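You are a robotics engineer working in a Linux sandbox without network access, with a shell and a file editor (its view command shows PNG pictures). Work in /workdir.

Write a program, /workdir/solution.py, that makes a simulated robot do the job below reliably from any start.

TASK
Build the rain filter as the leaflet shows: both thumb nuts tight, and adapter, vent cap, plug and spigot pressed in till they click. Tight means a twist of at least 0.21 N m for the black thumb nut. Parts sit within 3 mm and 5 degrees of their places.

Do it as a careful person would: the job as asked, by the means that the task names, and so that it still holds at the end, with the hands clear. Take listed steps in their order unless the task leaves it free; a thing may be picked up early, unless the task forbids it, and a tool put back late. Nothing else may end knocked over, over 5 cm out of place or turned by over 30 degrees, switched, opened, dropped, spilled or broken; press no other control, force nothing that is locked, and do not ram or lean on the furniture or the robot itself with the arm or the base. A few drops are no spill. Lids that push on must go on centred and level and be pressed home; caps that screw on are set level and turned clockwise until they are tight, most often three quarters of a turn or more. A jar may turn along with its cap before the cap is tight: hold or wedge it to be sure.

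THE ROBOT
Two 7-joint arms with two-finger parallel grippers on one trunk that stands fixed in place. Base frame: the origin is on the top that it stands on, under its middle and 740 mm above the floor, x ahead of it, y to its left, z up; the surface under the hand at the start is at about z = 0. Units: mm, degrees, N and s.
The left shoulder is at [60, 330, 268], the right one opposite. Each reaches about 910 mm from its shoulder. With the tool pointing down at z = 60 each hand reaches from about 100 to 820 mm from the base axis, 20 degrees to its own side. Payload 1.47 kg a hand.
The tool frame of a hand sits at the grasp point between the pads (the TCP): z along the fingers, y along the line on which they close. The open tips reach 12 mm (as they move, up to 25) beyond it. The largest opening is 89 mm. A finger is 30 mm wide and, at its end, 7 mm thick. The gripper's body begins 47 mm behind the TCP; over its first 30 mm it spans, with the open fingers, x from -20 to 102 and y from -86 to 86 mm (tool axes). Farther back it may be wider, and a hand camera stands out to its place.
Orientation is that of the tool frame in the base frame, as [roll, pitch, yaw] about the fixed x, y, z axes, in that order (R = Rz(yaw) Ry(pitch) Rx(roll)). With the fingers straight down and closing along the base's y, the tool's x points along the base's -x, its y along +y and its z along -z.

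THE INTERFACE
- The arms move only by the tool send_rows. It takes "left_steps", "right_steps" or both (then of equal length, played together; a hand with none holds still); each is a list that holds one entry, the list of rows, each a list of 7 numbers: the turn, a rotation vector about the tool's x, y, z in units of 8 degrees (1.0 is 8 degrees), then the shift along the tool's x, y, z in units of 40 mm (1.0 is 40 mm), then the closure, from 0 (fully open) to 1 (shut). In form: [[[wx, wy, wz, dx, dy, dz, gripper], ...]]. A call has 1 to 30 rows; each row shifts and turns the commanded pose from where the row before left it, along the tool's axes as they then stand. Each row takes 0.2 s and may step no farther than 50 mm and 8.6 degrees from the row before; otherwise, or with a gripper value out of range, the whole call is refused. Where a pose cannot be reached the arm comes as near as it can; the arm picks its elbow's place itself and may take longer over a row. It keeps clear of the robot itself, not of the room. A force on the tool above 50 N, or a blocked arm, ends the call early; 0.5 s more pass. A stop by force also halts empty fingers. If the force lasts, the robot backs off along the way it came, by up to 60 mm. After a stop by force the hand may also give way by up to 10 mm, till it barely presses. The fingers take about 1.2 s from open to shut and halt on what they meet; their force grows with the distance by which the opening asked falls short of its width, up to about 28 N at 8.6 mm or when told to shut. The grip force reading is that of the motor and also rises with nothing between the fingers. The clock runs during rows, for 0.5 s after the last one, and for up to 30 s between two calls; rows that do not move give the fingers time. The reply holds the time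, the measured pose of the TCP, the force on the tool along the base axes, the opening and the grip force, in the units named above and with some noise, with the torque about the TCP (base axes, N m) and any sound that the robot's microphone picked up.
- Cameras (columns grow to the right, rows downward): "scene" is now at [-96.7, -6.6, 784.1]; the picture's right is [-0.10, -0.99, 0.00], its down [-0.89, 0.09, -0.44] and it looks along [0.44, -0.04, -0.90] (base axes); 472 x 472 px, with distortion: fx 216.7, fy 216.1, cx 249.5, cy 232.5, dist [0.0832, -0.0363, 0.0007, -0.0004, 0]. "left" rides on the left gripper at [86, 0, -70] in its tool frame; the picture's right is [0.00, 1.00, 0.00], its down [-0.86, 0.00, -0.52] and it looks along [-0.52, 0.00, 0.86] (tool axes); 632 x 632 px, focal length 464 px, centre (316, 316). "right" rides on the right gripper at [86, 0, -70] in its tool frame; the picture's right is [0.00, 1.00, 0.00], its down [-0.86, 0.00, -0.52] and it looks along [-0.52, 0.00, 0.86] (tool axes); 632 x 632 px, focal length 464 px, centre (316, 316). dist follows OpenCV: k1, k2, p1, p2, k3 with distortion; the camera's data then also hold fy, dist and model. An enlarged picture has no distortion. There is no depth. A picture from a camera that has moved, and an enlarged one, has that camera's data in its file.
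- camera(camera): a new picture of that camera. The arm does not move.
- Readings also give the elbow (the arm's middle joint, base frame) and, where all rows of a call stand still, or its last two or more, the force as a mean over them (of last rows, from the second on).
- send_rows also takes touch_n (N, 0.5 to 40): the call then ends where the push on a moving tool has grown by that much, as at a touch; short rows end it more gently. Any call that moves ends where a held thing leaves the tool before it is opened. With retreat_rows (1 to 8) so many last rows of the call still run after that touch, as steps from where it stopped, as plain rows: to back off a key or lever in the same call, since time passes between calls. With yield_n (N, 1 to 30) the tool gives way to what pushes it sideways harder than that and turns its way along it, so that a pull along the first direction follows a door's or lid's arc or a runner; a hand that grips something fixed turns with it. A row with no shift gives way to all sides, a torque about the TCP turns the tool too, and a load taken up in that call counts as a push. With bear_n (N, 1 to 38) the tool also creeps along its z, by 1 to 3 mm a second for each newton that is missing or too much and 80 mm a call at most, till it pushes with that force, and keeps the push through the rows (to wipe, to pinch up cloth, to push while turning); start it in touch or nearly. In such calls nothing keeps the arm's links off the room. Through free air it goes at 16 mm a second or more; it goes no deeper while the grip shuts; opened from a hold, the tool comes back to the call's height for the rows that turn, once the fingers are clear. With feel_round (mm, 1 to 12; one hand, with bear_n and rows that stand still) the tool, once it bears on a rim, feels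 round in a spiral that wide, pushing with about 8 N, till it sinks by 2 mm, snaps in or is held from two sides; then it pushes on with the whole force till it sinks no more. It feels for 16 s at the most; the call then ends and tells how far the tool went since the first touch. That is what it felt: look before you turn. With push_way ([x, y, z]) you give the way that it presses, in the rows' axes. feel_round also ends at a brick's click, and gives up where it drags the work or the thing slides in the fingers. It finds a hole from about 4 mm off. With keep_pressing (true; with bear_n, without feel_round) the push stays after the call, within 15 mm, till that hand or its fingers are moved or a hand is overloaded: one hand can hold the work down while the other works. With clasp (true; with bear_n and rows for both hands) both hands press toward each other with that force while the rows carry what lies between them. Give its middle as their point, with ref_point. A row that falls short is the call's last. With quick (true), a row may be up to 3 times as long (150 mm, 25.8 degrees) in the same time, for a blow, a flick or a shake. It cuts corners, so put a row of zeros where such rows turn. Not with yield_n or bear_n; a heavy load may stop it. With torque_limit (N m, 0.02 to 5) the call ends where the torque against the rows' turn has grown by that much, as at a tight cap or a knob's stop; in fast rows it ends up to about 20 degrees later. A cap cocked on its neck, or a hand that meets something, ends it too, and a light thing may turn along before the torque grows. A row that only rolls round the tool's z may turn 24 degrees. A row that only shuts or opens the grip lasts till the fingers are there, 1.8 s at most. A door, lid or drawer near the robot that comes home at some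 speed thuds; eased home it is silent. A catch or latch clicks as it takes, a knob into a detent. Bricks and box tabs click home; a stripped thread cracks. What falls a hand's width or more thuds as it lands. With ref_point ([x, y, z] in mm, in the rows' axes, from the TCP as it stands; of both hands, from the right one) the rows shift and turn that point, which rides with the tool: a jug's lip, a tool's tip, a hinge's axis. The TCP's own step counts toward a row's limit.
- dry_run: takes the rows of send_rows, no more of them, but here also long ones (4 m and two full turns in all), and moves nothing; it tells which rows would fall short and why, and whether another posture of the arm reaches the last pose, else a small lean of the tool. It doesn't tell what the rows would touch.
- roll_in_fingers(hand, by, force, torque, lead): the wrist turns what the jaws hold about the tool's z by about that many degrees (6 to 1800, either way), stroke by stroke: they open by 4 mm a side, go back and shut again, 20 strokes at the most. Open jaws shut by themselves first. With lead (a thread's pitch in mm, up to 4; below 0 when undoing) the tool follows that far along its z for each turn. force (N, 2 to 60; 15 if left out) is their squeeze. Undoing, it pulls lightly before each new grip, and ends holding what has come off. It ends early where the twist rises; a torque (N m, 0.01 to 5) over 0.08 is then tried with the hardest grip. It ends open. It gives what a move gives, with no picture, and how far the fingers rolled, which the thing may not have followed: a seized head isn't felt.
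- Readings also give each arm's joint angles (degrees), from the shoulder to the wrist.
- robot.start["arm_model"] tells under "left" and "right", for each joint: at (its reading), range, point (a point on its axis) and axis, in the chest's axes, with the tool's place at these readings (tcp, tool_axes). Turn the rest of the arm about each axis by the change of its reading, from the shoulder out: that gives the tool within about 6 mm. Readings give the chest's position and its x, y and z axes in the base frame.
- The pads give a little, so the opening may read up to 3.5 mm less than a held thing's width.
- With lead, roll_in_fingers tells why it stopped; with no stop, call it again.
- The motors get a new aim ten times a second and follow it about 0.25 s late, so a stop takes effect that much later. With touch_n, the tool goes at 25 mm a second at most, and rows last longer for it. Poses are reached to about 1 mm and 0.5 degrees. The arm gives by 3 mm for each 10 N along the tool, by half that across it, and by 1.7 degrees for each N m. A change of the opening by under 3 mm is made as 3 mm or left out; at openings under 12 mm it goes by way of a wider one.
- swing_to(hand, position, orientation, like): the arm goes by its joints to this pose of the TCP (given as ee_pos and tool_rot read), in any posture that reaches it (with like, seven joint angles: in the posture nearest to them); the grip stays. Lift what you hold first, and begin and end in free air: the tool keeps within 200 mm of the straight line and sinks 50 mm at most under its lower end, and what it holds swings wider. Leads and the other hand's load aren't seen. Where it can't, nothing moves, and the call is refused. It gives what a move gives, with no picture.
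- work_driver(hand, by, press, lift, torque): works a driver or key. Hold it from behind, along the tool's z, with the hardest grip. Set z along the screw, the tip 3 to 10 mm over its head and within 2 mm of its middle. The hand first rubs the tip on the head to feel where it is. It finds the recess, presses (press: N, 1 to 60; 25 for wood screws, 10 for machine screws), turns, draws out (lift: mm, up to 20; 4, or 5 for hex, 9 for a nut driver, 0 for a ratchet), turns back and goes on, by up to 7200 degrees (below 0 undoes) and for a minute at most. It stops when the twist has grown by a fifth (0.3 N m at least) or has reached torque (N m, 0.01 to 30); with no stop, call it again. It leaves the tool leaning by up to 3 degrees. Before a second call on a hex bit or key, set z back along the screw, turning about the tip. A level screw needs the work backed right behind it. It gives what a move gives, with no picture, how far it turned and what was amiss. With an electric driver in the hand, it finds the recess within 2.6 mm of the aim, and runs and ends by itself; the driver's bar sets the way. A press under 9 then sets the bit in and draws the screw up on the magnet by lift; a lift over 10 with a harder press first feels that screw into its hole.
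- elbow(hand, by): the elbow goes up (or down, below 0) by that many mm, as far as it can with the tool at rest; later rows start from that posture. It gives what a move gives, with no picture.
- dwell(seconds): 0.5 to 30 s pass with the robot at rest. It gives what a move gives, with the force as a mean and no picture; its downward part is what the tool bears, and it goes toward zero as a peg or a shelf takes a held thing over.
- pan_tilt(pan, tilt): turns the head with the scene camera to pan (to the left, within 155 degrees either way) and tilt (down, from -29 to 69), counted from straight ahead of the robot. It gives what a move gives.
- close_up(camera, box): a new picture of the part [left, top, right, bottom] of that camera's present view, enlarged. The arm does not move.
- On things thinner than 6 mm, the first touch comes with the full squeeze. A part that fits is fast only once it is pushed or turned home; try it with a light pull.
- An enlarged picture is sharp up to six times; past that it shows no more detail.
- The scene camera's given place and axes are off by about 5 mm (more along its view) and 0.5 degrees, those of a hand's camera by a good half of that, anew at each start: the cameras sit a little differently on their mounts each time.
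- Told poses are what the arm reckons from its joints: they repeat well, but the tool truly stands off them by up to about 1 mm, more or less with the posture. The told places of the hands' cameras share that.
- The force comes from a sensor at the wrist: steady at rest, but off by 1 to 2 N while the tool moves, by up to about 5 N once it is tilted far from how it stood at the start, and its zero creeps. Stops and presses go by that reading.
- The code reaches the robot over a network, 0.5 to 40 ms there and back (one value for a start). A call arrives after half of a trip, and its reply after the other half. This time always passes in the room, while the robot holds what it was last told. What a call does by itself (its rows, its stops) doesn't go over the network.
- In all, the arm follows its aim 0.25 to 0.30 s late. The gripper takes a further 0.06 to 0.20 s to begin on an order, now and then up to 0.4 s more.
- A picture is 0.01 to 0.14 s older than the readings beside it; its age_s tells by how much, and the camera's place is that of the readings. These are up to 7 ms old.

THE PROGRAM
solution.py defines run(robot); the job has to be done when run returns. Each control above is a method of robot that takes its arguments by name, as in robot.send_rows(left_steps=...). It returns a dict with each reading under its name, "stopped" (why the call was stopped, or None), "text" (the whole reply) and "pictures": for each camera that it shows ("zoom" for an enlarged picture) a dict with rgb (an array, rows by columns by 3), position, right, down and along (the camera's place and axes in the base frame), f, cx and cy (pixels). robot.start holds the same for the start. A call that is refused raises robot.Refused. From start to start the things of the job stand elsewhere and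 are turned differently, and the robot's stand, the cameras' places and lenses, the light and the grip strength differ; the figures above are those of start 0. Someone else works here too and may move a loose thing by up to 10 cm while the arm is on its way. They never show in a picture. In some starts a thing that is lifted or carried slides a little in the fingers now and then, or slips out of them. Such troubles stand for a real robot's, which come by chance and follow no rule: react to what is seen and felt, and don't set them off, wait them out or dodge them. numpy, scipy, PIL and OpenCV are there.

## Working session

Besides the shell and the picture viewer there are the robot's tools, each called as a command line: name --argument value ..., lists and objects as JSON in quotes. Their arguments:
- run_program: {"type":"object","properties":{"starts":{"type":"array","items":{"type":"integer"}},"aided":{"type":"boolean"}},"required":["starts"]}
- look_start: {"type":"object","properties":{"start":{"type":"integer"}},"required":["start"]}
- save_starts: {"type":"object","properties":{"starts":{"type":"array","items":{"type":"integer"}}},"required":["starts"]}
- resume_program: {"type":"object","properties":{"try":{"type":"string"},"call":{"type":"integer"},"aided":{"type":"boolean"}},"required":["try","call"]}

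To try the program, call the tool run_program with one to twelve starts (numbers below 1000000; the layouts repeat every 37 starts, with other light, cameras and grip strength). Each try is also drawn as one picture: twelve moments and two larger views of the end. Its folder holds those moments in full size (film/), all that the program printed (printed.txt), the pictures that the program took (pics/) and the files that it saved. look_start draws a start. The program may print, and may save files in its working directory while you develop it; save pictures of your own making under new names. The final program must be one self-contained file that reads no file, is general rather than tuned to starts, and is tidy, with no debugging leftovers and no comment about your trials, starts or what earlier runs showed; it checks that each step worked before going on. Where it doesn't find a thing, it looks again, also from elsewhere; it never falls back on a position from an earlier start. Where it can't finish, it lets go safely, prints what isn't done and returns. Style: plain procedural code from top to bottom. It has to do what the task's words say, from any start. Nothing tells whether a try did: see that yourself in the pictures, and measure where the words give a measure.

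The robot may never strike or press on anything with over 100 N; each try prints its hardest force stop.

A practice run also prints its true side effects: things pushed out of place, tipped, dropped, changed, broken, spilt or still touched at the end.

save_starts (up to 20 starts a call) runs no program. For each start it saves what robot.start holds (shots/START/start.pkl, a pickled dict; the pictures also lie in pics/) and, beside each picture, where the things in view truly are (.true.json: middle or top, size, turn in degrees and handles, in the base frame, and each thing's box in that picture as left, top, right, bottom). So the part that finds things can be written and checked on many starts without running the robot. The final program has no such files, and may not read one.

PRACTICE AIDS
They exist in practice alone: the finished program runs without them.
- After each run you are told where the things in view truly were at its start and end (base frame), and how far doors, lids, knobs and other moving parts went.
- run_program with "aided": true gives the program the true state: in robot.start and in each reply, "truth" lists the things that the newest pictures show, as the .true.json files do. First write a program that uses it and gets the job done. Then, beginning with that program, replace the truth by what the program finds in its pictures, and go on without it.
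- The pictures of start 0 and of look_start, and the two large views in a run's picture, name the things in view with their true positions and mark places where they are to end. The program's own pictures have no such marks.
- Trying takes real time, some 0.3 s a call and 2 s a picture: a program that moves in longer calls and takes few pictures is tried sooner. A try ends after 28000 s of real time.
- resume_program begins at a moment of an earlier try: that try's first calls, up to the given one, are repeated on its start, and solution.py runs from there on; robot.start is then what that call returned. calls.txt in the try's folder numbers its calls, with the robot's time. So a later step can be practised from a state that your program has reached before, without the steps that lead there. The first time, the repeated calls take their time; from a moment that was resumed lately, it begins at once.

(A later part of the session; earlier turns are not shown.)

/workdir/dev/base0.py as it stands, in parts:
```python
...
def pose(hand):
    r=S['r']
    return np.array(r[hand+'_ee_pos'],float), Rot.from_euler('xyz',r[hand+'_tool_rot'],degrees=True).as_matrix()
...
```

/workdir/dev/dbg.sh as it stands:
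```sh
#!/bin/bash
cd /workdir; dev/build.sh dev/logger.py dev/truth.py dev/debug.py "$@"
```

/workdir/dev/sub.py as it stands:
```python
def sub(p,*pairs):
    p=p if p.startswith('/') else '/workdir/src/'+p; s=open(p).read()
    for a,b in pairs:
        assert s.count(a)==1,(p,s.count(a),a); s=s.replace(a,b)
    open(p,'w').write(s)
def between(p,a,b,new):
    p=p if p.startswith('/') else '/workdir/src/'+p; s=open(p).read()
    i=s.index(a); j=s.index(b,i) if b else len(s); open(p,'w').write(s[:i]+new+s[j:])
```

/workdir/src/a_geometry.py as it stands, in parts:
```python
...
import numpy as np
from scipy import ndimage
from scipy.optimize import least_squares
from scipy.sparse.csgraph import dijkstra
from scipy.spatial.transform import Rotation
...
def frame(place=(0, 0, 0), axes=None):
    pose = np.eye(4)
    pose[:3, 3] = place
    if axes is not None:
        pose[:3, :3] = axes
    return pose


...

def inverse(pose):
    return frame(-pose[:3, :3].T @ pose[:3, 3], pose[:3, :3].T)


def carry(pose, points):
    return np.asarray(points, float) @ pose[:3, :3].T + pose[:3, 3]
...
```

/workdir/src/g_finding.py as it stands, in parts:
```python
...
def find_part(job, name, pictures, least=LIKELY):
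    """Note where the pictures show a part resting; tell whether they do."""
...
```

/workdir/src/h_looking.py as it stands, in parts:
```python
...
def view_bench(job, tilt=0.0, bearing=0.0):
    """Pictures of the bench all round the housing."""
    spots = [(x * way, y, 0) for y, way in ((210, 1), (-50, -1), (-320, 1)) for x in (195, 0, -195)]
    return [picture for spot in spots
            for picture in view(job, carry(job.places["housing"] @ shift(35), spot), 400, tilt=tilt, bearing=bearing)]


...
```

run_program --starts '[50,51,52,54,55,57,59,60,61,63,65,66]' --aided true

```text
start 50: the program ran to its end; ended at 1052 s after 747 calls; force stops 1, the hardest at 50 N; side effects: filter inlet is still touched; filter vent is still touched; picture: runs/026_start50/film.png
truly, at the start (base frame, mm): weir plate middle [365.0, 300.0, 44.0], turned -90.0 degrees; coarse screen middle [365.0, 258.0, 44.0], turned -90.0 degrees; fine screen middle [365.0, 342.0, 44.0], turned -90.0 degrees; leaf basket middle [484.0, 326.0, 36.0], turned -83.0 degrees; float ball middle [490.0, -23.0, 18.0], turned -43.0 degrees; filter lid middle [390.0, 40.0, 64.0], turned -90.0 degrees; black thumb nut middle [361.0, -245.0, 16.0], turned 167.0 degrees; black thumb nut middle [162.0, -55.0, 8.0], turned -132.0 degrees; downspout adapter middle [102.0, 188.0, 22.0], turned 174.0 degrees; vent cap middle [185.0, -279.0, 10.0], turned -127.0 degrees; drain plug middle [308.0, -211.0, 21.0], turned -102.0 degrees; hose spigot middle [288.0, -263.0, 22.0], turned -97.0 degrees; filter leaflet middle [630.0, 15.0, 133.0], turned -89.0 degrees; folded crew t-shirt middle [358.0, 588.0, 29.0], turned -89.0 degrees
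truly, at the end (base frame, mm): filter lid middle [260.0, 40.0, 109.0], turned -90.0 degrees; black thumb nut middle [260.0, -98.0, 108.0], turned -64.0 degrees; vent cap middle [127.0, 106.0, 55.0], turned 53.0 degrees; drain plug middle [308.0, -211.0, 21.0], turned -102.0 degrees; hose spigot middle [288.0, -263.0, 22.0], turned -97.0 degrees
weir plate: it has slid in the fingers
vent cap: it does not go in
vent cap: it has slid in the fingers
vent cap: the hand was stopped: stopped in row 6 (left hand): the force on the tool passed its limit at 50 N (the readings are from after the stop); the commanded pose is now the measured one
vent cap: this grip does not suit its place
vent cap: it does not go in
vent cap: it does not go in
vent cap: it does not go in
vent cap: it does not go in
vent cap: it does not go in
vent cap: it does not go in
vent cap: it does not go in
vent cap: it does not go in
vent cap: it does not go in
vent cap: it does not go in
giving up: the vent cap could not be fitted
clearing the hands: it does not go in
clearing the hands: it does not go in
clearing the hands: the hand fell short
clearing the hands: it does not go in
clearing the hands: it does not go in
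clearing the hands: it does not go in
clearing the hands: it does not go in
clearing the hands: it does not go in
not done: vent cap, plug, spigot

start 51: the program ran to its end; ended at 3926 s after 1604 calls; force stops 0; side effects: none; picture: runs/026_start51/film.png
truly, at the start (base frame, mm): weir plate middle [365.0, 200.0, 44.0], turned -90.0 degrees; coarse screen middle [365.0, 158.0, 44.0], turned -90.0 degrees; fine screen middle [365.0, 242.0, 44.0], turned -90.0 degrees; leaf basket middle [97.0, -7.0, 36.0], turned -75.0 degrees; float ball middle [459.0, -246.0, 18.0], turned 167.0 degrees; filter lid middle [390.0, -60.0, 64.0], turned -90.0 degrees; black thumb nut middle [164.0, -198.0, 8.0], turned 4.0 degrees; black thumb nut middle [496.0, -338.0, 8.0], turned -81.0 degrees; downspout adapter middle [480.0, 3.0, 22.0], turned -108.0 degrees; vent cap middle [214.0, -215.0, 10.0], turned 102.0 degrees; drain plug middle [350.0, -319.0, 21.0], turned -59.0 degrees; hose spigot middle [262.0, -330.0, 21.0], turned -85.0 degrees; filter leaflet middle [644.0, -60.0, 133.0], turned -90.0 degrees
truly, at the end (base frame, mm): leaf basket middle [260.0, 13.0, 56.0], turned -13.0 degrees; filter lid middle [260.0, -61.0, 109.0], turned -90.0 degrees; black thumb nut middle [260.0, 78.0, 108.0], turned 91.0 degrees; black thumb nut middle [260.0, -198.0, 108.0], turned -74.0 degrees; downspout adapter middle [260.0, 11.0, 125.0], turned -92.0 degrees; vent cap middle [214.0, -215.0, 10.0], turned 102.0 degrees; drain plug middle [350.0, -319.0, 21.0], turned -59.0 degrees; hose spigot middle [262.0, -330.0, 21.0], turned -85.0 degrees
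adapter: the fingers met something on the way to it
adapter: it does not sit in its place
adapter: it is nowhere to be seen
adapter: it is not where it was
adapter: it is nowhere to be seen
adapter: it is nowhere to be seen
adapter: it is nowhere to be seen
adapter: it is nowhere to be seen
adapter: it is nowhere to be seen
adapter: it is nowhere to be seen
adapter: it is nowhere to be seen
adapter: it is nowhere to be seen
adapter: it is nowhere to be seen
adapter: it is nowhere to be seen
giving up: the adapter could not be fitted
not done: adapter, vent cap, plug, spigot

start 52: the program ran to its end; ended at 2991 s after 1656 calls; force stops 0; side effects: none; picture: runs/026_start52/film.png
truly, at the start (base frame, mm): weir plate middle [365.0, 300.0, 44.0], turned -90.0 degrees; coarse screen middle [365.0, 258.0, 44.0], turned -90.0 degrees; fine screen middle [365.0, 342.0, 44.0], turned -90.0 degrees; leaf basket middle [85.0, 144.0, 36.0], turned 6.0 degrees; float ball middle [145.0, -140.0, 18.0], turned -67.0 degrees; filter lid middle [390.0, 40.0, 64.0], turned -90.0 degrees; black thumb nut middle [348.0, -244.0, 16.0], turned 65.0 degrees; black thumb nut middle [49.0, -145.0, 8.0], turned -67.0 degrees; downspout adapter middle [217.0, 350.0, 22.0], turned -67.0 degrees; vent cap middle [354.0, -108.0, 10.0], turned -175.0 degrees; drain plug middle [243.0, -192.0, 25.0], turned -90.0 degrees; hose spigot middle [263.0, -235.0, 21.0], turned -85.0 degrees; filter leaflet middle [611.0, 46.0, 133.0], turned -94.0 degrees; cracked roller middle [245.0, -450.0, 20.0], turned -90.0 degrees
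truly, at the end (base frame, mm): leaf basket middle [260.0, 113.0, 56.0], turned 6.0 degrees; filter lid middle [260.0, 40.0, 109.0], turned -90.0 degrees; black thumb nut middle [260.0, 178.0, 108.0], turned 63.0 degrees; black thumb nut middle [260.0, -98.0, 108.0], turned -30.0 degrees; downspout adapter middle [136.0, 2.0, 22.0], turned 90.0 degrees; vent cap middle [354.0, -108.0, 10.0], turned -175.0 degrees; drain plug middle [243.0, -192.0, 25.0], turned -90.0 degrees; hose spigot middle [263.0, -235.0, 21.0], turned -85.0 degrees
weir plate: it has slid in the fingers
weir plate: it does not go in
second nut: it does not sit in its place
second nut: it is nowhere to be seen
second nut: it is not where it was
second nut: it lies otherwise than it seemed to
second nut: no hand can take it
second nut: the hand was stopped: stopped in row 4 (left hand): the held thing left the tool; the commanded pose is now the measured one
second nut: it is not where it was
second nut: it is not where it was
second nut: it is nowhere to be seen
second nut: it is nowhere to be seen
second nut: it is nowhere to be seen
second nut: it is nowhere to be seen
second nut: it is nowhere to be seen
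second nut: it is nowhere to be seen
giving up: the second nut could not be fitted
not done: second nut, adapter, vent cap, plug, spigot

start 54: the program ran to its end; ended at 1356 s after 851 calls; force stops 4, the hardest at 67 N; side effects: filter inlet is still touched; picture: runs/026_start54/film.png
truly, at the start (base frame, mm): weir plate middle [365.0, 200.0, 44.0], turned -90.0 degrees; coarse screen middle [365.0, 158.0, 44.0], turned -90.0 degrees; fine screen middle [365.0, 242.0, 44.0], turned -90.0 degrees; leaf basket middle [265.0, 238.0, 36.0], turned 164.0 degrees; float ball middle [172.0, -204.0, 18.0], turned -48.0 degrees; filter lid middle [390.0, -60.0, 64.0], turned -90.0 degrees; black thumb nut middle [487.0, -267.0, 8.0], turned -76.0 degrees; black thumb nut middle [360.0, -331.0, 16.0], turned 55.0 degrees; downspout adapter middle [162.0, 250.0, 22.0], turned -63.0 degrees; vent cap middle [376.0, -472.0, 10.0], turned 26.0 degrees; drain plug middle [243.0, -292.0, 25.0], turned -90.0 degrees; hose spigot middle [253.0, -331.0, 21.0], turned -94.0 degrees; filter leaflet middle [603.0, 30.0, 133.0], turned -84.0 degrees; cracked roller middle [245.0, -550.0, 20.0], turned -90.0 degrees
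truly, at the end (base frame, mm): filter lid middle [259.0, -61.0, 109.0], turned -90.0 degrees; black thumb nut middle [260.0, -198.0, 108.0], turned -85.0 degrees; black thumb nut middle [260.0, 78.0, 108.0], turned 54.0 degrees; downspout adapter middle [97.0, 120.0, 56.0], turned -71.0 degrees; drain plug middle [243.0, -292.0, 25.0], turned -90.0 degrees; hose spigot middle [253.0, -331.0, 21.0], turned -94.0 degrees; folded crew t-shirt middle [358.0, 488.0, 29.0], turned -89.0 degrees
adapter: it does not go in
adapter: the hand was stopped: stopped in row 2 (right hand): the force on the tool passed its limit at 67 N (the readings are from after the stop); the commanded pose is now the measured one
adapter: the hand fell short
backing off: the hand was stopped: stopped in row 2 (right hand): the force on the tool passed its limit at 51 N (the readings are from after the stop); the commanded pose is now the measured one
adapter: the hand fell short
adapter: the right arm was stopped: stopped (right hand): the force on the tool passed its limit at 50 N (the readings are from after the stop); the commanded pose is now the measured one
adapter: it lies otherwise than it seemed to
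adapter: the right arm was stopped: stopped (right hand): the force on the tool passed its limit at 55 N (the readings are from after the stop); the commanded pose is now the measured one
adapter: the hand fell short
backing off: the hand fell short
adapter: send_rows was refused: row 1 steps farther than a row can; nothing moved
adapter: this grip does not suit its place
adapter: it does not go in
adapter: it does not go in
adapter: it does not go in
adapter: it does not go in
giving up: the adapter could not be fitted
clearing the hands: it does not go in
clearing the hands: it does not go in
clearing the hands: it does not go in
clearing the hands: it does not go in
clearing the hands: it does not go in
clearing the hands: it does not go in
clearing the hands: it does not go in
clearing the hands: it does not go in
not done: adapter, vent cap, plug, spigot

start 55: the program crashed; ended at 800 s after 496 calls; force stops 0; side effects: none; picture: runs/026_start55/film.png
truly, at the start (base frame, mm): weir plate middle [365.0, 200.0, 44.0], turned -90.0 degrees; coarse screen middle [365.0, 158.0, 44.0], turned -90.0 degrees; fine screen middle [365.0, 242.0, 44.0], turned -90.0 degrees; leaf basket middle [155.0, -23.0, 36.0], turned -73.0 degrees; float ball middle [209.0, -238.0, 18.0], turned 7.0 degrees; filter lid middle [390.0, -60.0, 64.0], turned -90.0 degrees; black thumb nut middle [464.0, -288.0, 8.0], turned 160.0 degrees; black thumb nut middle [349.0, -265.0, 16.0], turned -29.0 degrees; downspout adapter middle [15.0, 142.0, 22.0], turned -148.0 degrees; drain plug middle [263.0, -311.0, 21.0], turned -75.0 degrees; hose spigot middle [233.0, -364.0, 25.0], turned -90.0 degrees; filter leaflet middle [577.0, -12.0, 133.0], turned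 -89.0 degrees; brass thumb nut middle [250.0, -685.0, 113.0], turned -90.0 degrees; roller leaflet middle [584.0, -770.0, 133.0], turned -90.0 degrees
truly, at the end (base frame, mm): leaf basket middle [260.0, 12.0, 56.0], turned -56.0 degrees; filter lid middle [260.0, -60.0, 109.0], turned -90.0 degrees; black thumb nut middle [260.0, -198.0, 108.0], turned 169.0 degrees; black thumb nut middle [260.0, 78.0, 108.0], turned -30.0 degrees; downspout adapter middle [139.0, -112.0, 29.0], turned -61.0 degrees; vent cap middle [259.0, -449.0, 10.0], turned -157.0 degrees; drain plug middle [263.0, -311.0, 21.0], turned -75.0 degrees; hose spigot middle [233.0, -364.0, 25.0], turned -90.0 degrees
py", line 1845, in g
    try: r = f(*a, **k)
             ~^^^^^^^^^
  File "solution.py", line 1728, in mount
    check_seat(job, name)
    ~~~~~~~~~~^^^^^^^^^^^
  File "solution.py", line 1845, in g
    try: r = f(*a, **k)
             ~^^^^^^^^^
  File "solution.py", line 1581, in check_seat
    moved, turned = change(name, seat, pose)
                    ~~~~~~^^^^^^^^^^^^^^^^^^
  File "solution.py", line 1327, in change
    np.linalg.norm(turn_of(inverse(before) @ after)) * (name != "ball"))
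                   ~~~~~~~^^^^^^^^^^^^^^^^^^^^^^^^^
  File "solution.py", line 45, in turn_of
    return np.degrees(Rotation.from_matrix(pose[:3, :3]).as_rotvec())
                      ~~~~~~~~~~~~~~~~~~~~^^^^^^^^^^^^^^
  File "scipy/spatial/transform/_rotation.pyx", line 1143, in scipy.spatial.transform._rotation.Rotation.from_matrix
ValueError: Non-positive determinant (left-handed or null coordinate frame) in rotation matrix 0: [[8.0e+02 1.1e+04 3.1e+05]
 [1.1e+04 1.6e+05 4.5e+06]
 [3.1e+05 4.5e+06 1.2e+08]].

Traceback (most recent call last):
  File "solution.py", line 1871, in run
    try: _run(Logged(robot))
         ~~~~^^^^^^^^^^^^^^^
  File "solution.py", line 1767, in run
    mount(job, to_do[0])
    ~~~~~^^^^^^^^^^^^^^^
  File "solution.py", line 1845, in g
    try: r = f(*a, **k)
             ~^^^^^^^^^
  File "solution.py", line 1728, in mount
    check_seat(job, name)
    ~~~~~~~~~~^^^^^^^^^^^
  File "solution.py", line 1845, in g
    try: r = f(*a, **k)
             ~^^^^^^^^^
  File "solution.py", line 1581, in check_seat
    moved, turned = change(name, seat, pose)
                    ~~~~~~^^^^^^^^^^^^^^^^^^
  File "solution.py", line 1327, in change
    np.linalg.norm(turn_of(inverse(before) @ after)) * (name != "ball"))
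                   ~~~~~~~^^^^^^^^^^^^^^^^^^^^^^^^^
  File "solution.py", line 45, in turn_of
    return np.degrees(Rotation.from_matrix(pose[:3, :3]).as_rotvec())
                      ~~~~~~~~~~~~~~~~~~~~^^^^^^^^^^^^^^
  File "scipy/spatial/transform/_rotation.pyx", line 1143, in scipy.spatial.transform._rotation.Rotation.from_matrix
ValueError: Non-positive determinant (left-handed or null coordinate frame) in rotation matrix 0: [[8.0e+02 1.1e+04 3.1e+05]
 [1.1e+04 1.6e+05 4.5e+06]
 [3.1e+05 4.5e+06 1.2e+08]].

start 57: the program ran to its end; ended at 973 s after 698 calls; force stops 0; side effects: filter coarse is still touched; picture: runs/026_start57/film.png
truly, at the start (base frame, mm): weir plate middle [365.0, 100.0, 44.0], turned -90.0 degrees; coarse screen middle [365.0, 58.0, 44.0], turned -90.0 degrees; fine screen middle [365.0, 142.0, 44.0], turned -90.0 degrees; leaf basket middle [137.0, -177.0, 36.0], turned -37.0 degrees; float ball middle [384.0, -547.0, 18.0], turned 76.0 degrees; filter lid middle [390.0, -160.0, 64.0], turned -90.0 degrees; black thumb nut middle [432.0, -351.0, 8.0], turned 103.0 degrees; black thumb nut middle [336.0, -454.0, 16.0], turned -107.0 degrees; downspout adapter middle [165.0, 103.0, 22.0], turned 82.0 degrees; vent cap middle [296.0, -386.0, 18.0], turned -178.0 degrees; hose spigot middle [268.0, -421.0, 21.0], turned 74.0 degrees; brass thumb nut middle [250.0, -785.0, 113.0], turned -90.0 degrees; filter leaflet middle [603.0, -183.0, 133.0], turned -96.0 degrees; steel roller middle [250.0, -785.0, 78.0], turned 90.0 degrees; tie bar middle [250.0, -870.0, 99.0], turned -90.0 degrees; steel roller middle [250.0, -870.0, 78.0], turned 90.0 degrees
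truly, at the end (base frame, mm): weir plate middle [261.0, -139.0, 56.0], turned 90.0 degrees; coarse screen middle [374.0, 56.0, 105.0], turned 90.0 degrees; fine screen middle [365.0, 142.0, 44.0], turned -90.0 degrees; leaf basket middle [260.0, -87.0, 56.0], turned -21.0 degrees; float ball middle [259.0, -243.0, 38.0], turned -155.0 degrees; filter lid middle [390.0, -160.0, 64.0], turned -90.0 degrees; black thumb nut middle [432.0, -351.0, 8.0], turned 103.0 degrees; black thumb nut middle [336.0, -454.0, 16.0], turned -107.0 degrees; downspout adapter middle [165.0, 103.0, 22.0], turned 82.0 degrees; vent cap middle [296.0, -386.0, 18.0], turned -178.0 degrees; drain plug middle [243.0, -392.0, 25.0], turned -90.0 degrees; hose spigot middle [268.0, -421.0, 21.0], turned 74.0 degrees; filter leaflet middle [603.0, -183.0, 133.0], turned -96.0 degrees; folded crew t-shirt middle [358.0, 388.0, 29.0], turned -89.0 degrees; folded crew t-shirt middle [366.0, 391.0, 9.0], turned -91.0 degrees
ball: it lies otherwise than it seemed to
weir plate: it has slid in the fingers
coarse screen: it has slid in the fingers
coarse screen: it has slid in the fingers
coarse screen: it does not go in
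coarse screen: it does not go in
coarse screen: it does not go in
coarse screen: it does not go in
coarse screen: it does not go in
coarse screen: it does not go in
coarse screen: it does not go in
coarse screen: it does not go in
coarse screen: it does not go in
coarse screen: it does not go in
coarse screen: it does not go in
coarse screen: it does not go in
giving up: the coarse screen could not be fitted
clearing the hands: it does not go in
clearing the hands: it does not go in
clearing the hands: it does not go in
clearing the hands: it does not go in
clearing the hands: it does not go in
clearing the hands: it does not go in
clearing the hands: it does not go in
clearing the hands: it does not go in
not done: coarse screen, fine screen, lid, first nut, second nut, adapter, vent cap, plug, spigot

start 59: the program ran to its end; ended at 973 s after 639 calls; force stops 12, the hardest at 59 N; side effects: none; picture: runs/026_start59/film.png
truly, at the start (base frame, mm): weir plate middle [365.0, 300.0, 44.0], turned -90.0 degrees; coarse screen middle [365.0, 258.0, 44.0], turned -90.0 degrees; fine screen middle [365.0, 342.0, 44.0], turned -90.0 degrees; leaf basket middle [99.0, 147.0, 36.0], turned 101.0 degrees; float ball middle [244.0, -339.0, 18.0], turned -122.0 degrees; filter lid middle [390.0, 40.0, 64.0], turned -90.0 degrees; black thumb nut middle [148.0, -11.0, 8.0], turned -21.0 degrees; black thumb nut middle [74.0, -141.0, 8.0], turned -6.0 degrees; downspout adapter middle [477.0, 248.0, 22.0], turned -114.0 degrees; vent cap middle [161.0, -128.0, 10.0], turned 154.0 degrees; drain plug middle [245.0, -216.0, 21.0], turned -95.0 degrees; hose spigot middle [340.0, -171.0, 21.0], turned 59.0 degrees; filter leaflet middle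 [644.0, 40.0, 133.0], turned -90.0 degrees; folded crew t-shirt middle [358.0, 588.0, 29.0], turned -89.0 degrees; folded crew t-shirt middle [365.0, 591.0, 9.0], turned -91.0 degrees
truly, at the end (base frame, mm): leaf basket middle [260.0, 113.0, 56.0], turned 142.0 degrees; filter lid middle [260.0, 39.0, 109.0], turned -90.0 degrees; black thumb nut middle [260.0, -98.0, 108.0], turned 30.0 degrees; black thumb nut middle [260.0, 178.0, 108.0], turned -10.0 degrees; downspout adapter middle [514.0, 289.0, 28.0], turned 90.0 degrees; vent cap middle [161.0, -128.0, 10.0], turned 154.0 degrees; drain plug middle [245.0, -216.0, 21.0], turned -95.0 degrees; hose spigot middle [340.0, -171.0, 21.0], turned 59.0 degrees
this grip does not suit its place
adapter: it lies otherwise than it seemed to
adapter: the hand was stopped: stopped in row 3 (right hand): the force on the tool passed its limit at 54 N (the readings are from after the stop); the commanded pose is now the measured one
backing off: the hand was stopped: stopped in row 3 (right hand): the force on the tool passed its limit at 53 N (the readings are from after the stop); the commanded pose is now the measured one
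adapter: the hand was stopped: stopped in row 2 (right hand): the force on the tool passed its limit at 51 N (the readings are from after the stop); the commanded pose is now the measured one
backing off: the hand fell short
adapter: the hand fell short
backing off: the hand was stopped: stopped in row 2 (right hand): the force on the tool passed its limit at 52 N (the readings are from after the stop); the commanded pose is now the measured one
adapter: the hand was stopped: stopped in row 2 (right hand): the force on the tool passed its limit at 55 N (the readings are from after the stop); the commanded pose is now the measured one
backing off: the hand fell short
adapter: the right arm was stopped: stopped (right hand): the force on the tool passed its limit at 50 N (the readings are from after the stop); the commanded pose is now the measured one
adapter: it lies otherwise than it seemed to
adapter: the hand fell short
backing off: the hand was stopped: stopped in row 2 (right hand): the force on the tool passed its limit at 53 N (the readings are from after the stop); the commanded pose is now the measured one
adapter: the hand fell short
backing off: the hand was stopped: stopped in row 2 (right hand): the force on the tool passed its limit at 50 N (the readings are from after the stop); the commanded pose is now the measured one
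adapter: the hand was stopped: stopped in row 6 (right hand): the force on the tool passed its limit at 59 N (the readings are from after the stop); the commanded pose is now the measured one
giving up: the adapter could not be fitted
clearing the hands: the right arm was stopped: stopped (right hand): the force on the tool passed its limit at 50 N (the readings are from after the stop); the commanded pose is now the measured one
clearing the hands: the right arm was stopped: stopped (right hand): the force on the tool passed its limit at 50 N (the readings are from after the stop); the commanded pose is now the measured one
not done: adapter, vent cap, plug, spigot

start 60: the program crashed; ended at 853 s after 545 calls; force stops 0; side effects: none; picture: runs/026_start60/film.png
truly, at the start (base frame, mm): weir plate middle [365.0, 200.0, 44.0], turned -90.0 degrees; coarse screen middle [365.0, 158.0, 44.0], turned -90.0 degrees; fine screen middle [365.0, 242.0, 44.0], turned -90.0 degrees; leaf basket middle [158.0, 91.0, 36.0], turned -167.0 degrees; float ball middle [147.0, -181.0, 18.0], turned -39.0 degrees; filter lid middle [390.0, -60.0, 64.0], turned -90.0 degrees; black thumb nut middle [561.0, -355.0, 8.0], turned -106.0 degrees; black thumb nut middle [469.0, -226.0, 8.0], turned -102.0 degrees; downspout adapter middle [210.0, 267.0, 22.0], turned 83.0 degrees; vent cap middle [484.0, -154.0, 10.0], turned -180.0 degrees; drain plug middle [345.0, -313.0, 21.0], turned -118.0 degrees; hose spigot middle [277.0, -311.0, 21.0], turned -69.0 degrees; filter leaflet middle [622.0, -5.0, 133.0], turned -92.0 degrees; cracked roller middle [245.0, -550.0, 20.0], turned -90.0 degrees
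truly, at the end (base frame, mm): leaf basket middle [260.0, 12.0, 56.0], turned 180.0 degrees; filter lid middle [260.0, -60.0, 109.0], turned -90.0 degrees; black thumb nut middle [260.0, -198.0, 108.0], turned -114.0 degrees; black thumb nut middle [260.0, 78.0, 108.0], turned -104.0 degrees; downspout adapter middle [260.0, 12.0, 124.0], turned 90.0 degrees; vent cap middle [325.0, -66.0, 12.0], turned 59.0 degrees; drain plug middle [345.0, -313.0, 21.0], turned -118.0 degrees; hose spigot middle [277.0, -311.0, 21.0], turned -69.0 degrees; filter leaflet middle [622.0, -5.0, 133.0], turned -92.0 degrees
                 ~~~~~~~^^^^^^^^^^^^^^^^^^^^^^^^^^^^^^^^^^^^^^^^^^^^^^^^^
  File "solution.py", line 1158, in guesses
    spots = likely_spots(job, name, pictures)
  File "solution.py", line 1117, in likely_spots
    spots, about = np.vstack(spots), room(job, without=[name, "verge"])
                   ~~~~~~~~~^^^^^^^
    return _nx.concatenate(arrs, 0, dtype=dtype, casting=casting)
           ~~~~~~~~~~~~~~~^^^^^^^^^^^^^^^^^^^^^^^^^^^^^^^^^^^^^^^
ValueError: need at least one array to concatenate

Traceback (most recent call last):
  File "solution.py", line 1871, in run
    try: _run(Logged(robot))
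         ~~~~^^^^^^^^^^^^^^^
  File "solution.py", line 1767, in run
    mount(job, to_do[0])
    ~~~~~^^^^^^^^^^^^^^^
  File "solution.py", line 1845, in g
    try: r = f(*a, **k)
             ~^^^^^^^^^
  File "solution.py", line 1723, in mount
    fetch(job, name)
    ~~~~~^^^^^^^^^^^
  File "solution.py", line 1554, in fetch
    search(job, name)
    ~~~~~~^^^^^^^^^^^
  File "solution.py", line 1845, in g
    try: r = f(*a, **k)
             ~^^^^^^^^^
  File "solution.py", line 1306, in search
    if find_part(job, name, pictures + view_bench(job, tilt, bearing), least):
       ~~~~~~~~~^^^^^^^^^^^^^^^^^^^^^^^^^^^^^^^^^^^^^^^^^^^^^^^^^^^^^^^^^^^^^
  File "solution.py", line 1845, in g
    try: r = f(*a, **k)
             ~^^^^^^^^^
  File "solution.py", line 1184, in find_part
    for group in guesses(job, name, pictures, job.places.pop(name, None)):
                 ~~~~~~~^^^^^^^^^^^^^^^^^^^^^^^^^^^^^^^^^^^^^^^^^^^^^^^^^
  File "solution.py", line 1158, in guesses
    spots = likely_spots(job, name, pictures)
  File "solution.py", line 1117, in likely_spots
    spots, about = np.vstack(spots), room(job, without=[name, "verge"])
                   ~~~~~~~~~^^^^^^^
ValueError: need at least one array to concatenate

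start 61: the program crashed; ended at 757 s after 509 calls; force stops 0; side effects: none; picture: runs/026_start61/film.png
truly, at the start (base frame, mm): weir plate middle [365.0, 100.0, 44.0], turned -90.0 degrees; coarse screen middle [365.0, 58.0, 44.0], turned -90.0 degrees; fine screen middle [365.0, 142.0, 44.0], turned -90.0 degrees; leaf basket middle [152.0, -154.0, 36.0], turned 84.0 degrees; float ball middle [466.0, -237.0, 18.0], turned -71.0 degrees; filter lid middle [390.0, -160.0, 64.0], turned -90.0 degrees; black thumb nut middle [83.0, -142.0, 8.0], turned 55.0 degrees; black thumb nut middle [403.0, -538.0, 8.0], turned -114.0 degrees; downspout adapter middle [149.0, 71.0, 22.0], turned -88.0 degrees; vent cap middle [405.0, -372.0, 18.0], turned -99.0 degrees; drain plug middle [279.0, -416.0, 21.0], turned -68.0 degrees; hose spigot middle [351.0, -426.0, 21.0], turned -118.0 degrees; filter leaflet middle [634.0, -275.0, 133.0], turned -88.0 degrees
truly, at the end (base frame, mm): leaf basket middle [260.0, -88.0, 56.0], turned 110.0 degrees; filter lid middle [260.0, -161.0, 109.0], turned -90.0 degrees; black thumb nut middle [260.0, -22.0, 108.0], turned 38.0 degrees; black thumb nut middle [260.0, -298.0, 108.0], turned -75.0 degrees; downspout adapter middle [260.0, -89.0, 124.0], turned -90.0 degrees; vent cap middle [321.0, -138.0, 10.0], turned -88.0 degrees; drain plug middle [279.0, -416.0, 21.0], turned -68.0 degrees; hose spigot middle [351.0, -426.0, 21.0], turned -118.0 degrees; filter leaflet middle [634.0, -275.0, 133.0], turned -88.0 degrees
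*a, **k)
             ~^^^^^^^^^
  File "solution.py", line 1728, in mount
    check_seat(job, name)
    ~~~~~~~~~~^^^^^^^^^^^
  File "solution.py", line 1845, in g
    try: r = f(*a, **k)
             ~^^^^^^^^^
  File "solution.py", line 1581, in check_seat
    moved, turned = change(name, seat, pose)
                    ~~~~~~^^^^^^^^^^^^^^^^^^
  File "solution.py", line 1327, in change
    np.linalg.norm(turn_of(inverse(before) @ after)) * (name != "ball"))
                   ~~~~~~~^^^^^^^^^^^^^^^^^^^^^^^^^
  File "solution.py", line 45, in turn_of
    return np.degrees(Rotation.from_matrix(pose[:3, :3]).as_rotvec())
                      ~~~~~~~~~~~~~~~~~~~~^^^^^^^^^^^^^^
  File "scipy/spatial/transform/_rotation.pyx", line 1143, in scipy.spatial.transform._rotation.Rotation.from_matrix
ValueError: Non-positive determinant (left-handed or null coordinate frame) in rotation matrix 0: [[2215021.8 -558720.6  221265.7]
 [-558720.6  140932.6  -55812.4]
 [ 221265.7  -55812.4   22102.9]].

Traceback (most recent call last):
  File "solution.py", line 1871, in run
    try: _run(Logged(robot))
         ~~~~^^^^^^^^^^^^^^^
  File "solution.py", line 1767, in run
    mount(job, to_do[0])
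    ~~~~~^^^^^^^^^^^^^^^
  File "solution.py", line 1845, in g
    try: r = f(*a, **k)
             ~^^^^^^^^^
  File "solution.py", line 1728, in mount
    check_seat(job, name)
    ~~~~~~~~~~^^^^^^^^^^^
  File "solution.py", line 1845, in g
    try: r = f(*a, **k)
             ~^^^^^^^^^
  File "solution.py", line 1581, in check_seat
    moved, turned = change(name, seat, pose)
                    ~~~~~~^^^^^^^^^^^^^^^^^^
  File "solution.py", line 1327, in change
    np.linalg.norm(turn_of(inverse(before) @ after)) * (name != "ball"))
                   ~~~~~~~^^^^^^^^^^^^^^^^^^^^^^^^^
  File "solution.py", line 45, in turn_of
    return np.degrees(Rotation.from_matrix(pose[:3, :3]).as_rotvec())
                      ~~~~~~~~~~~~~~~~~~~~^^^^^^^^^^^^^^
  File "scipy/spatial/transform/_rotation.pyx", line 1143, in scipy.spatial.transform._rotation.Rotation.from_matrix
ValueError: Non-positive determinant (left-handed or null coordinate frame) in rotation matrix 0: [[2215021.8 -558720.6  221265.7]
 [-558720.6  140932.6  -55812.4]
 [ 221265.7  -55812.4   22102.9]].

start 63: the program ran to its end; ended at 4015 s after 1667 calls; force stops 2, the hardest at 65 N; side effects: none; picture: runs/026_start63/film.png
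truly, at the start (base frame, mm): weir plate middle [365.0, 300.0, 44.0], turned -90.0 degrees; coarse screen middle [365.0, 258.0, 44.0], turned -90.0 degrees; fine screen middle [365.0, 342.0, 44.0], turned -90.0 degrees; leaf basket middle [239.0, 294.0, 36.0], turned -103.0 degrees; float ball middle [445.0, -109.0, 18.0], turned 94.0 degrees; filter lid middle [390.0, 40.0, 64.0], turned -90.0 degrees; black thumb nut middle [135.0, -233.0, 8.0], turned -5.0 degrees; black thumb nut middle [196.0, -85.0, 8.0], turned 35.0 degrees; downspout adapter middle [140.0, 14.0, 22.0], turned 45.0 degrees; vent cap middle [464.0, 141.0, 10.0], turned 58.0 degrees; drain plug middle [303.0, -216.0, 21.0], turned -92.0 degrees; hose spigot middle [233.0, -264.0, 25.0], turned -90.0 degrees; filter leaflet middle [614.0, -56.0, 133.0], turned -92.0 degrees; folded crew t-shirt middle [358.0, 588.0, 29.0], turned -89.0 degrees
truly, at the end (base frame, mm): leaf basket middle [260.0, 112.0, 56.0], turned -134.0 degrees; filter lid middle [260.0, 39.0, 109.0], turned -90.0 degrees; black thumb nut middle [260.0, 178.0, 108.0], turned -111.0 degrees; black thumb nut middle [260.0, -98.0, 108.0], turned 83.0 degrees; downspout adapter middle [260.0, 111.0, 125.0], turned 87.0 degrees; vent cap middle [464.0, 141.0, 10.0], turned 58.0 degrees; drain plug middle [303.0, -216.0, 21.0], turned -92.0 degrees; hose spigot middle [233.0, -264.0, 25.0], turned -90.0 degrees
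adapter: the hand fell short
adapter: the hand was stopped: stopped in row 2 (left hand): the force on the tool passed its limit at 59 N (the readings are from after the stop); the commanded pose is now the measured one
adapter: the hand was stopped: stopped in row 5 (left hand): the force on the tool passed its limit at 65 N (the readings are from after the stop); the commanded pose is now the measured one
adapter: it is nowhere to be seen
adapter: it is nowhere to be seen
adapter: it is nowhere to be seen
adapter: it is nowhere to be seen
adapter: it is nowhere to be seen
adapter: it is nowhere to be seen
adapter: it is nowhere to be seen
adapter: it is nowhere to be seen
adapter: it is nowhere to be seen
adapter: it is nowhere to be seen
adapter: it is nowhere to be seen
giving up: the adapter could not be fitted
not done: adapter, vent cap, plug, spigot

start 65: the program ran to its end; ended at 3096 s after 1681 calls; force stops 0; side effects: none; picture: runs/026_start65/film.png
truly, at the start (base frame, mm): weir plate middle [365.0, 200.0, 44.0], turned -90.0 degrees; coarse screen middle [365.0, 158.0, 44.0], turned -90.0 degrees; fine screen middle [365.0, 242.0, 44.0], turned -90.0 degrees; leaf basket middle [137.0, 30.0, 36.0], turned 63.0 degrees; float ball middle [225.0, -457.0, 18.0], turned 132.0 degrees; filter lid middle [390.0, -60.0, 64.0], turned -90.0 degrees; black thumb nut middle [480.0, -51.0, 8.0], turned 81.0 degrees; black thumb nut middle [163.0, -234.0, 8.0], turned 28.0 degrees; downspout adapter middle [181.0, 184.0, 22.0], turned 88.0 degrees; vent cap middle [482.0, -413.0, 10.0], turned 108.0 degrees; drain plug middle [248.0, -318.0, 21.0], turned -81.0 degrees; hose spigot middle [313.0, -317.0, 21.0], turned -106.0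 degrees; filter leaflet middle [640.0, -17.0, 133.0], turned -92.0 degrees; folded crew t-shirt middle [358.0, 488.0, 29.0], turned -89.0 degrees; cracked roller middle [245.0, -550.0, 20.0], turned -90.0 degrees
truly, at the end (base frame, mm): leaf basket middle [261.0, 12.0, 56.0], turned 49.0 degrees; filter lid middle [260.0, -59.0, 109.0], turned -90.0 degrees; black thumb nut middle [260.0, -198.0, 108.0], turned 11.0 degrees; black thumb nut middle [260.0, 78.0, 108.0], turned -34.0 degrees; downspout adapter middle [167.0, 18.0, 41.0], turned -98.0 degrees; vent cap middle [482.0, -413.0, 10.0], turned 108.0 degrees; drain plug middle [248.0, -318.0, 21.0], turned -81.0 degrees; hose spigot middle [313.0, -317.0, 21.0], turned -106.0 degrees
weir plate: the hand was stopped: stopped in row 5 (right hand): the held thing left the tool; the commanded pose is now the measured one
fine screen: it has slid in the fingers
lid: it has slid in the fingers
adapter: it does not go in
adapter: it does not sit in its place
adapter: it is nowhere to be seen
adapter: it is nowhere to be seen
adapter: it is nowhere to be seen
adapter: it is nowhere to be seen
adapter: it is nowhere to be seen
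adapter: it is nowhere to be seen
adapter: it is nowhere to be seen
adapter: it is nowhere to be seen
adapter: it is nowhere to be seen
adapter: it is nowhere to be seen
adapter: it is nowhere to be seen
adapter: no hand can take it
giving up: the adapter could not be fitted
not done: adapter, vent cap, plug, spigot

start 66: the program ran to its end; ended at 2826 s after 1587 calls; force stops 0; side effects: none; picture: runs/026_start66/film.png
truly, at the start (base frame, mm): weir plate middle [365.0, 300.0, 44.0], turned -90.0 degrees; coarse screen middle [365.0, 258.0, 44.0], turned -90.0 degrees; fine screen middle [365.0, 342.0, 44.0], turned -90.0 degrees; leaf basket middle [18.0, 198.0, 36.0], turned 102.0 degrees; float ball middle [290.0, -331.0, 18.0], turned -33.0 degrees; filter lid middle [390.0, 40.0, 64.0], turned -90.0 degrees; black thumb nut middle [112.0, 6.0, 8.0], turned 77.0 degrees; black thumb nut middle [360.0, -127.0, 8.0], turned -64.0 degrees; downspout adapter middle [247.0, 300.0, 22.0], turned -89.0 degrees; vent cap middle [19.0, -164.0, 10.0], turned 82.0 degrees; drain plug middle [283.0, -208.0, 21.0], turned -105.0 degrees; hose spigot middle [261.0, -264.0, 24.0], turned -90.0 degrees; filter leaflet middle [610.0, -82.0, 133.0], turned -85.0 degrees
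truly, at the end (base frame, mm): leaf basket middle [261.0, 112.0, 56.0], turned 44.0 degrees; filter lid middle [260.0, 39.0, 109.0], turned -90.0 degrees; black thumb nut middle [260.0, -98.0, 108.0], turned -113.0 degrees; black thumb nut middle [260.0, 178.0, 108.0], turned -51.0 degrees; downspout adapter middle [247.0, 300.0, 22.0], turned -89.0 degrees; vent cap middle [19.0, -164.0, 10.0], turned 82.0 degrees; drain plug middle [283.0, -208.0, 21.0], turned -105.0 degrees; hose spigot middle [261.0, -264.0, 24.0], turned -90.0 degrees
second nut: it does not sit in its place
second nut: it is not where it was
second nut: it is not where it was
second nut: it is nowhere to be seen
second nut: it is nowhere to be seen
second nut: it is nowhere to be seen
second nut: it is nowhere to be seen
second nut: it is nowhere to be seen
second nut: it is nowhere to be seen
second nut: it is nowhere to be seen
second nut: it is nowhere to be seen
second nut: it lies otherwise than it seemed to
second nut: the hand was stopped: stopped in row 4 (left hand): the held thing left the tool; the commanded pose is now the measured one
second nut: it lies otherwise than it seemed to
giving up: the second nut could not be fitted
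not done: second nut, adapter, vent cap, plug, spigot
```

```bash
cd /workdir && cat > /tmp/e.py <<'E'
exec(open('dev/sub.py').read())
sub('a_geometry.py',
("""def inverse(pose):
    return frame(-pose[:3, :3].T @ pose[:3, 3], pose[:3, :3].T)


""",""),
("from scipy import ndimage\nfrom scipy.optimize import least_squares\n","from numpy.linalg import inv as inverse\nfrom scipy import ndimage\n"))
sub('h_looking.py',
("""        if find_part(job, name, pictures + view_bench(job, tilt, bearing), least):""",
"""        if (more := view_bench(job, tilt, bearing)) and find_part(job, name, pictures + more, least):"""))
E
python /tmp/e.py; dev/dbg.sh; grep -n "coarse" -A14 runs/026_start57/debug.txt | sed -n 20,130p
```

```text
1869 solution.py
73:[203 299s]   find coarse screen n=2 0.55 0.2s at [370.2  57.3  44. ] err [ 5.2 -0.7 -0. ] tilt 0/0
74-[206 303s]   feel short -0.5 F [ 0.2  0.3 -0.1] 
75-[209 306s]   took w=5.9 at [372.   57.3 114.3] err [ 7.  -0.7 -0.7] tilt 4/0
76-[213 311s]   !! check_hold: it has slid in the fingers
77-[213 311s]   !! put: it has slid in the fingers
78:[213 311s] >> coarse screen: it has slid in the fingers
79-[216 317s]   hold [0.4 0.2 0.1] at [ 262.8 -169.6  155.8] err [-3.2 -0.6 -3.2] tilt 0/5
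80-[216 317s]   housing 0.29 [ 262.2 -159.7   -0. ] 0.24
81-[219 320s]   !! check_hold: it has slid in the fingers
82-[219 320s]   !! put: it has slid in the fingers
83:[219 320s] >> coarse screen: it has slid in the fingers
84-[223 327s]   hold [0.6 0.2 0.1] at [ 262.6 -170.   156.1] err [ 2.6 -1.  -6.9] tilt 0/5
85-[223 327s]   housing 0.40 [ 262.  -160.1   -0. ] 0.23
86-[226 329s]   hold [0.6 0.1 0.1] at [ 261.5 -170.9  138.4] err [ 1.5  0.1 -6.6] tilt 0/4
87-[226 329s]   housing 0.39 [ 261.9 -160.3   -0. ] 0.24
88-[236 341s]   feel short 0.2 F [0.1 0.6 0. ] 
89-[237 342s]   feel short 68.8 F [-0.1  0.3  0.4] 
90-[237 342s]   !! put: it does not go in
91:[237 342s] >> coarse screen: it does not go in
92-[241 348s]   hold [0.5 0.1 0.2] at [ 261.7 -170.1  155.5] err [-2.3 -0.1 -6.5] tilt 0/4
93-[241 348s]   housing 0.30 [ 262.  -160.3   -0. ] 0.23
94-[243 350s]   hold [0.6 0.  0. ] at [ 262.5 -170.5  138. ] err [-2.5  0.5 -7. ] tilt 0/4
95-[243 350s]   housing 0.30 [ 262.1 -160.3   -0. ] 0.22
96-[245 354s]   feel short 0.4 F [-2.2  0.  -0.4] 
97-[246 356s]   feel short 54.6 F [-2.6 -0.1 -0.1] 
98-[246 356s]   !! put: it does not go in
99:[246 356s] >> coarse screen: it does not go in
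100-[250 362s]   hold [0.5 0.4 1.1] at [372.5  57.5  98.4] err [ 2.5 -0.5 -6.6] tilt 5/9
101-[253 365s]   hold [0.6 0.  0. ] at [372.1  57.2  75.8] err [ 2.1 -0.8 -7.2] tilt 4/8
102-[255 369s]   feel short -0.3 F [0.3 0.2 0.1] 
103-[256 370s]   feel short 16.1 F [0.  0.3 0.5] 
104-[256 370s]   !! put: it does not go in
105:[256 370s] >> coarse screen: it does not go in
106-[260 377s]   hold [0.6 0.  0. ] at [372.1  56.7  98.9] err [-1.9 -0.3 -7.1] tilt 4/1
107-[262 379s]   hold [0.6 0.  0.1] at [371.5  57.   75.4] err [-1.5 -0.  -6.6] tilt 4/1
108-[265 384s]   feel short 2.9 F [0.2 0.2 0.8] 
109-[269 389s]   feel short 2.8 F [0.  0.1 0.8] 
110-[271 393s]   feel short 2.6 F [-0.1  0.   0.4] 
111-[276 400s]   feel short 2.8 F [0.  0.2 0.6] 
112-[279 404s]   feel short 3.3 F [0.1 0.4 0.5] 
113-[281 408s]   feel short 2.4 F [0.  0.3 0.6] 
114-[286 414s]   feel short 3.0 F [0.1 0.6 0.6] 
115-[287 416s]   feel short 21.6 F [0.4 0.4 0.4] 
116-[287 416s]   !! put: it does not go in
117:[287 416s] >> coarse screen: it does not go in
118-[291 422s]   hold [0.6 0.1 0.1] at [371.5  57.1  98.5] err [ 2.5 -0.9 -6.5] tilt 4/8
119-[294 424s]   hold [0.6 0.1 0.1] at [372.1  57.4  75.4] err [ 2.1 -0.6 -6.6] tilt 3/8
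120-[300 432s]   feel short 0.4 F [0.1 0.3 0.2] 
121-[301 434s]   feel short 16.3 F [-0.5  0.1  0.3] 
122-[301 434s]   !! put: it does not go in
123:[301 434s] >> coarse screen: it does not go in
124-[305 440s]   hold [0.6 0.1 0.1] at [371.6  56.8  98.1] err [-2.4 -0.2 -6.9] tilt 3/1
125-[307 442s]   hold [0.6 0.  0. ] at [372.1  56.9  75.7] err [-1.9 -0.1 -7.3] tilt 3/1
126-[309 446s]   feel short 3.0 F [-0.2  0.5  0.8] 
127-[314 453s]   feel short 2.7 F [-0.1  0.5  0.8] 
128-[317 458s]   feel short 2.9 F [0.1 0.5 0.6] 
129-[322 464s]   feel short 2.0 F [-0.2  0.6  0.9] 
130-[324 468s]   feel short 3.1 F [-0.3  0.5  0.4] 
131-[326 472s]   feel short 2.4 F [-0.4  0.3  1. ] 
132-[328 475s]   feel short 3.1 F [0.1 0.4 0.5] 
133-[329 476s]   feel short 22.0 F [0.3 0.6 0.8] 
134-[329 476s]   !! put: it does not go in
135:[329 476s] >> coarse screen: it does not go in
136-[333 483s]   hold [0.6 0.1 0.1] at [371.6  56.6  98.8] err [ 2.6 -0.4 -6.2] tilt 3/8
137-[335 484s]   hold [0.6 0.1 0.1] at [371.7  57.4  75.5] err [ 1.7 -0.6 -6.5] tilt 3/8
138-[337 488s]   feel short 0.0 F [0.  0.5 0. ] 
139-[338 490s]   feel short 16.7 F [0.  0.7 0.4] 
140-[338 490s]   !! put: it does not go in
141:[338 490s] >> coarse screen: it does not go in
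142-[342 496s]   hold [0.6 0.  0.1] at [371.6  56.9  98.2] err [-1.4 -0.1 -6.8] tilt 4/1
143-[346 500s]   hold [0.7 0.  0. ] at [371.8  57.2  75.7] err [-2.2  0.2 -7.3] tilt 3/1
144-[355 511s]   feel short 3.1 F [-0.6  0.9  1.1] 
145-[358 515s]   feel short 3.1 F [-0.3  0.3  0.9] 
146-[362 521s]   feel short 2.8 F [-0.2  0.8  0.4] 
147-[367 528s]   feel short 2.5 F [0.  0.6 0.6] 
148-[372 534s]   feel short 3.2 F [-0.1  0.5  0.5] 
149-[377 540s]   feel short 2.7 F [-0.3  0.5  0.8] 
150-[382 547s]   feel short 2.7 F [-0.2  0.8  0.4] 
151-[383 548s]   feel short 21.6 F [-0.3  0.8  1. ] 
152-[383 548s]   !! put: it does not go in
153:[383 548s] >> coarse screen: it does not go in
154-[387 555s]   hold [0.6 0.1 0.1] at [371.7  57.1  98.5] err [ 2.7  0.1 -6.5] tilt 3/7
155-[389 556s]   hold [0.6 0.1 0.1] at [371.5  57.   75.8] err [ 2.5 -1.  -6.2] tilt 4/8
156-[397 566s]   feel short -0.1 F [-0.1  1.1 -0.4] 
157-[398 567s]   feel short 16.5 F [-0.3  1.   0.2] 
158-[398 567s]   !! put: it does not go in
159:[398 567s] >> coarse screen: it does not go in
160-[402 574s]   hold [0.6 0.1 0.1] at [372.1  57.4  99. ] err [-1.9  0.4 -7. ] tilt 4/1
161-[405 576s]   hold [0.7 0.  0. ] at [371.5  56.6  75.4] err [-1.5 -0.4 -6.6] tilt 4/1
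162-[412 585s]   feel short 2.9 F [-0.1  0.8  0.8] 
163-[417 592s]   feel short 2.8 F [-0.5  0.6  0.9] 
164-[422 599s]   feel short 2.7 F [-0.4  0.6  1. ] 
165-[425 603s]   feel short 2.2 F [0.  0.7 0.6] 
166-[428 608s]   feel short 3.2 F [-0.1  0.6  0.7] 
167-[433 615s]   feel short 2.4 F [0.2 0.8 0.9] 
168-[438 621s]   feel short 3.2 F [0.  1.1 0.7] 
169-[439 622s]   feel short 21.8 F [0.2 0.8 0.7] 
170-[439 622s]   !! put: it does not go in
171:[439 622s] >> coarse screen: it does not go in
172-[443 629s]   hold [0.6 0.1 0.3] at [371.8  57.1  98.5] err [ 1.8 -0.9 -6.5] tilt 3/8
173-[446 631s]   hold [0.6 0.1 0.3] at [372.1  57.3  76. ] err [ 2.1 -0.7 -7. ] tilt 3/8
174-[450 637s]   feel short -0.3 F [ 0.1  0.8 -0.1] 
175-[451 638s]   feel short 16.1 F [0.3 0.8 0.5] 
176-[451 638s]   !! put: it does not go in
177:[451 638s] >> coarse screen: it does not go in
178-[455 645s]   hold [0.6 0.1 0.1] at [372.1  56.8  98.3] err [-1.9 -0.2 -6.7] tilt 4/1
179-[460 650s]   hold [0.6 0.1 0.1] at [372.4  57.3  75.3] err [-1.6  0.3 -6.7] tilt 3/1
180-[470 661s]   feel short 3.1 F [-0.1  0.9  0.4] 
181-[473 666s]   feel short 3.1 F [0.1 0.9 0.5] 
182-[476 671s]   feel short 3.1 F [0.2 1.1 0.6] 
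183-[479 675s]   feel short 2.9 F [0.2 1.1 0.8] 
```

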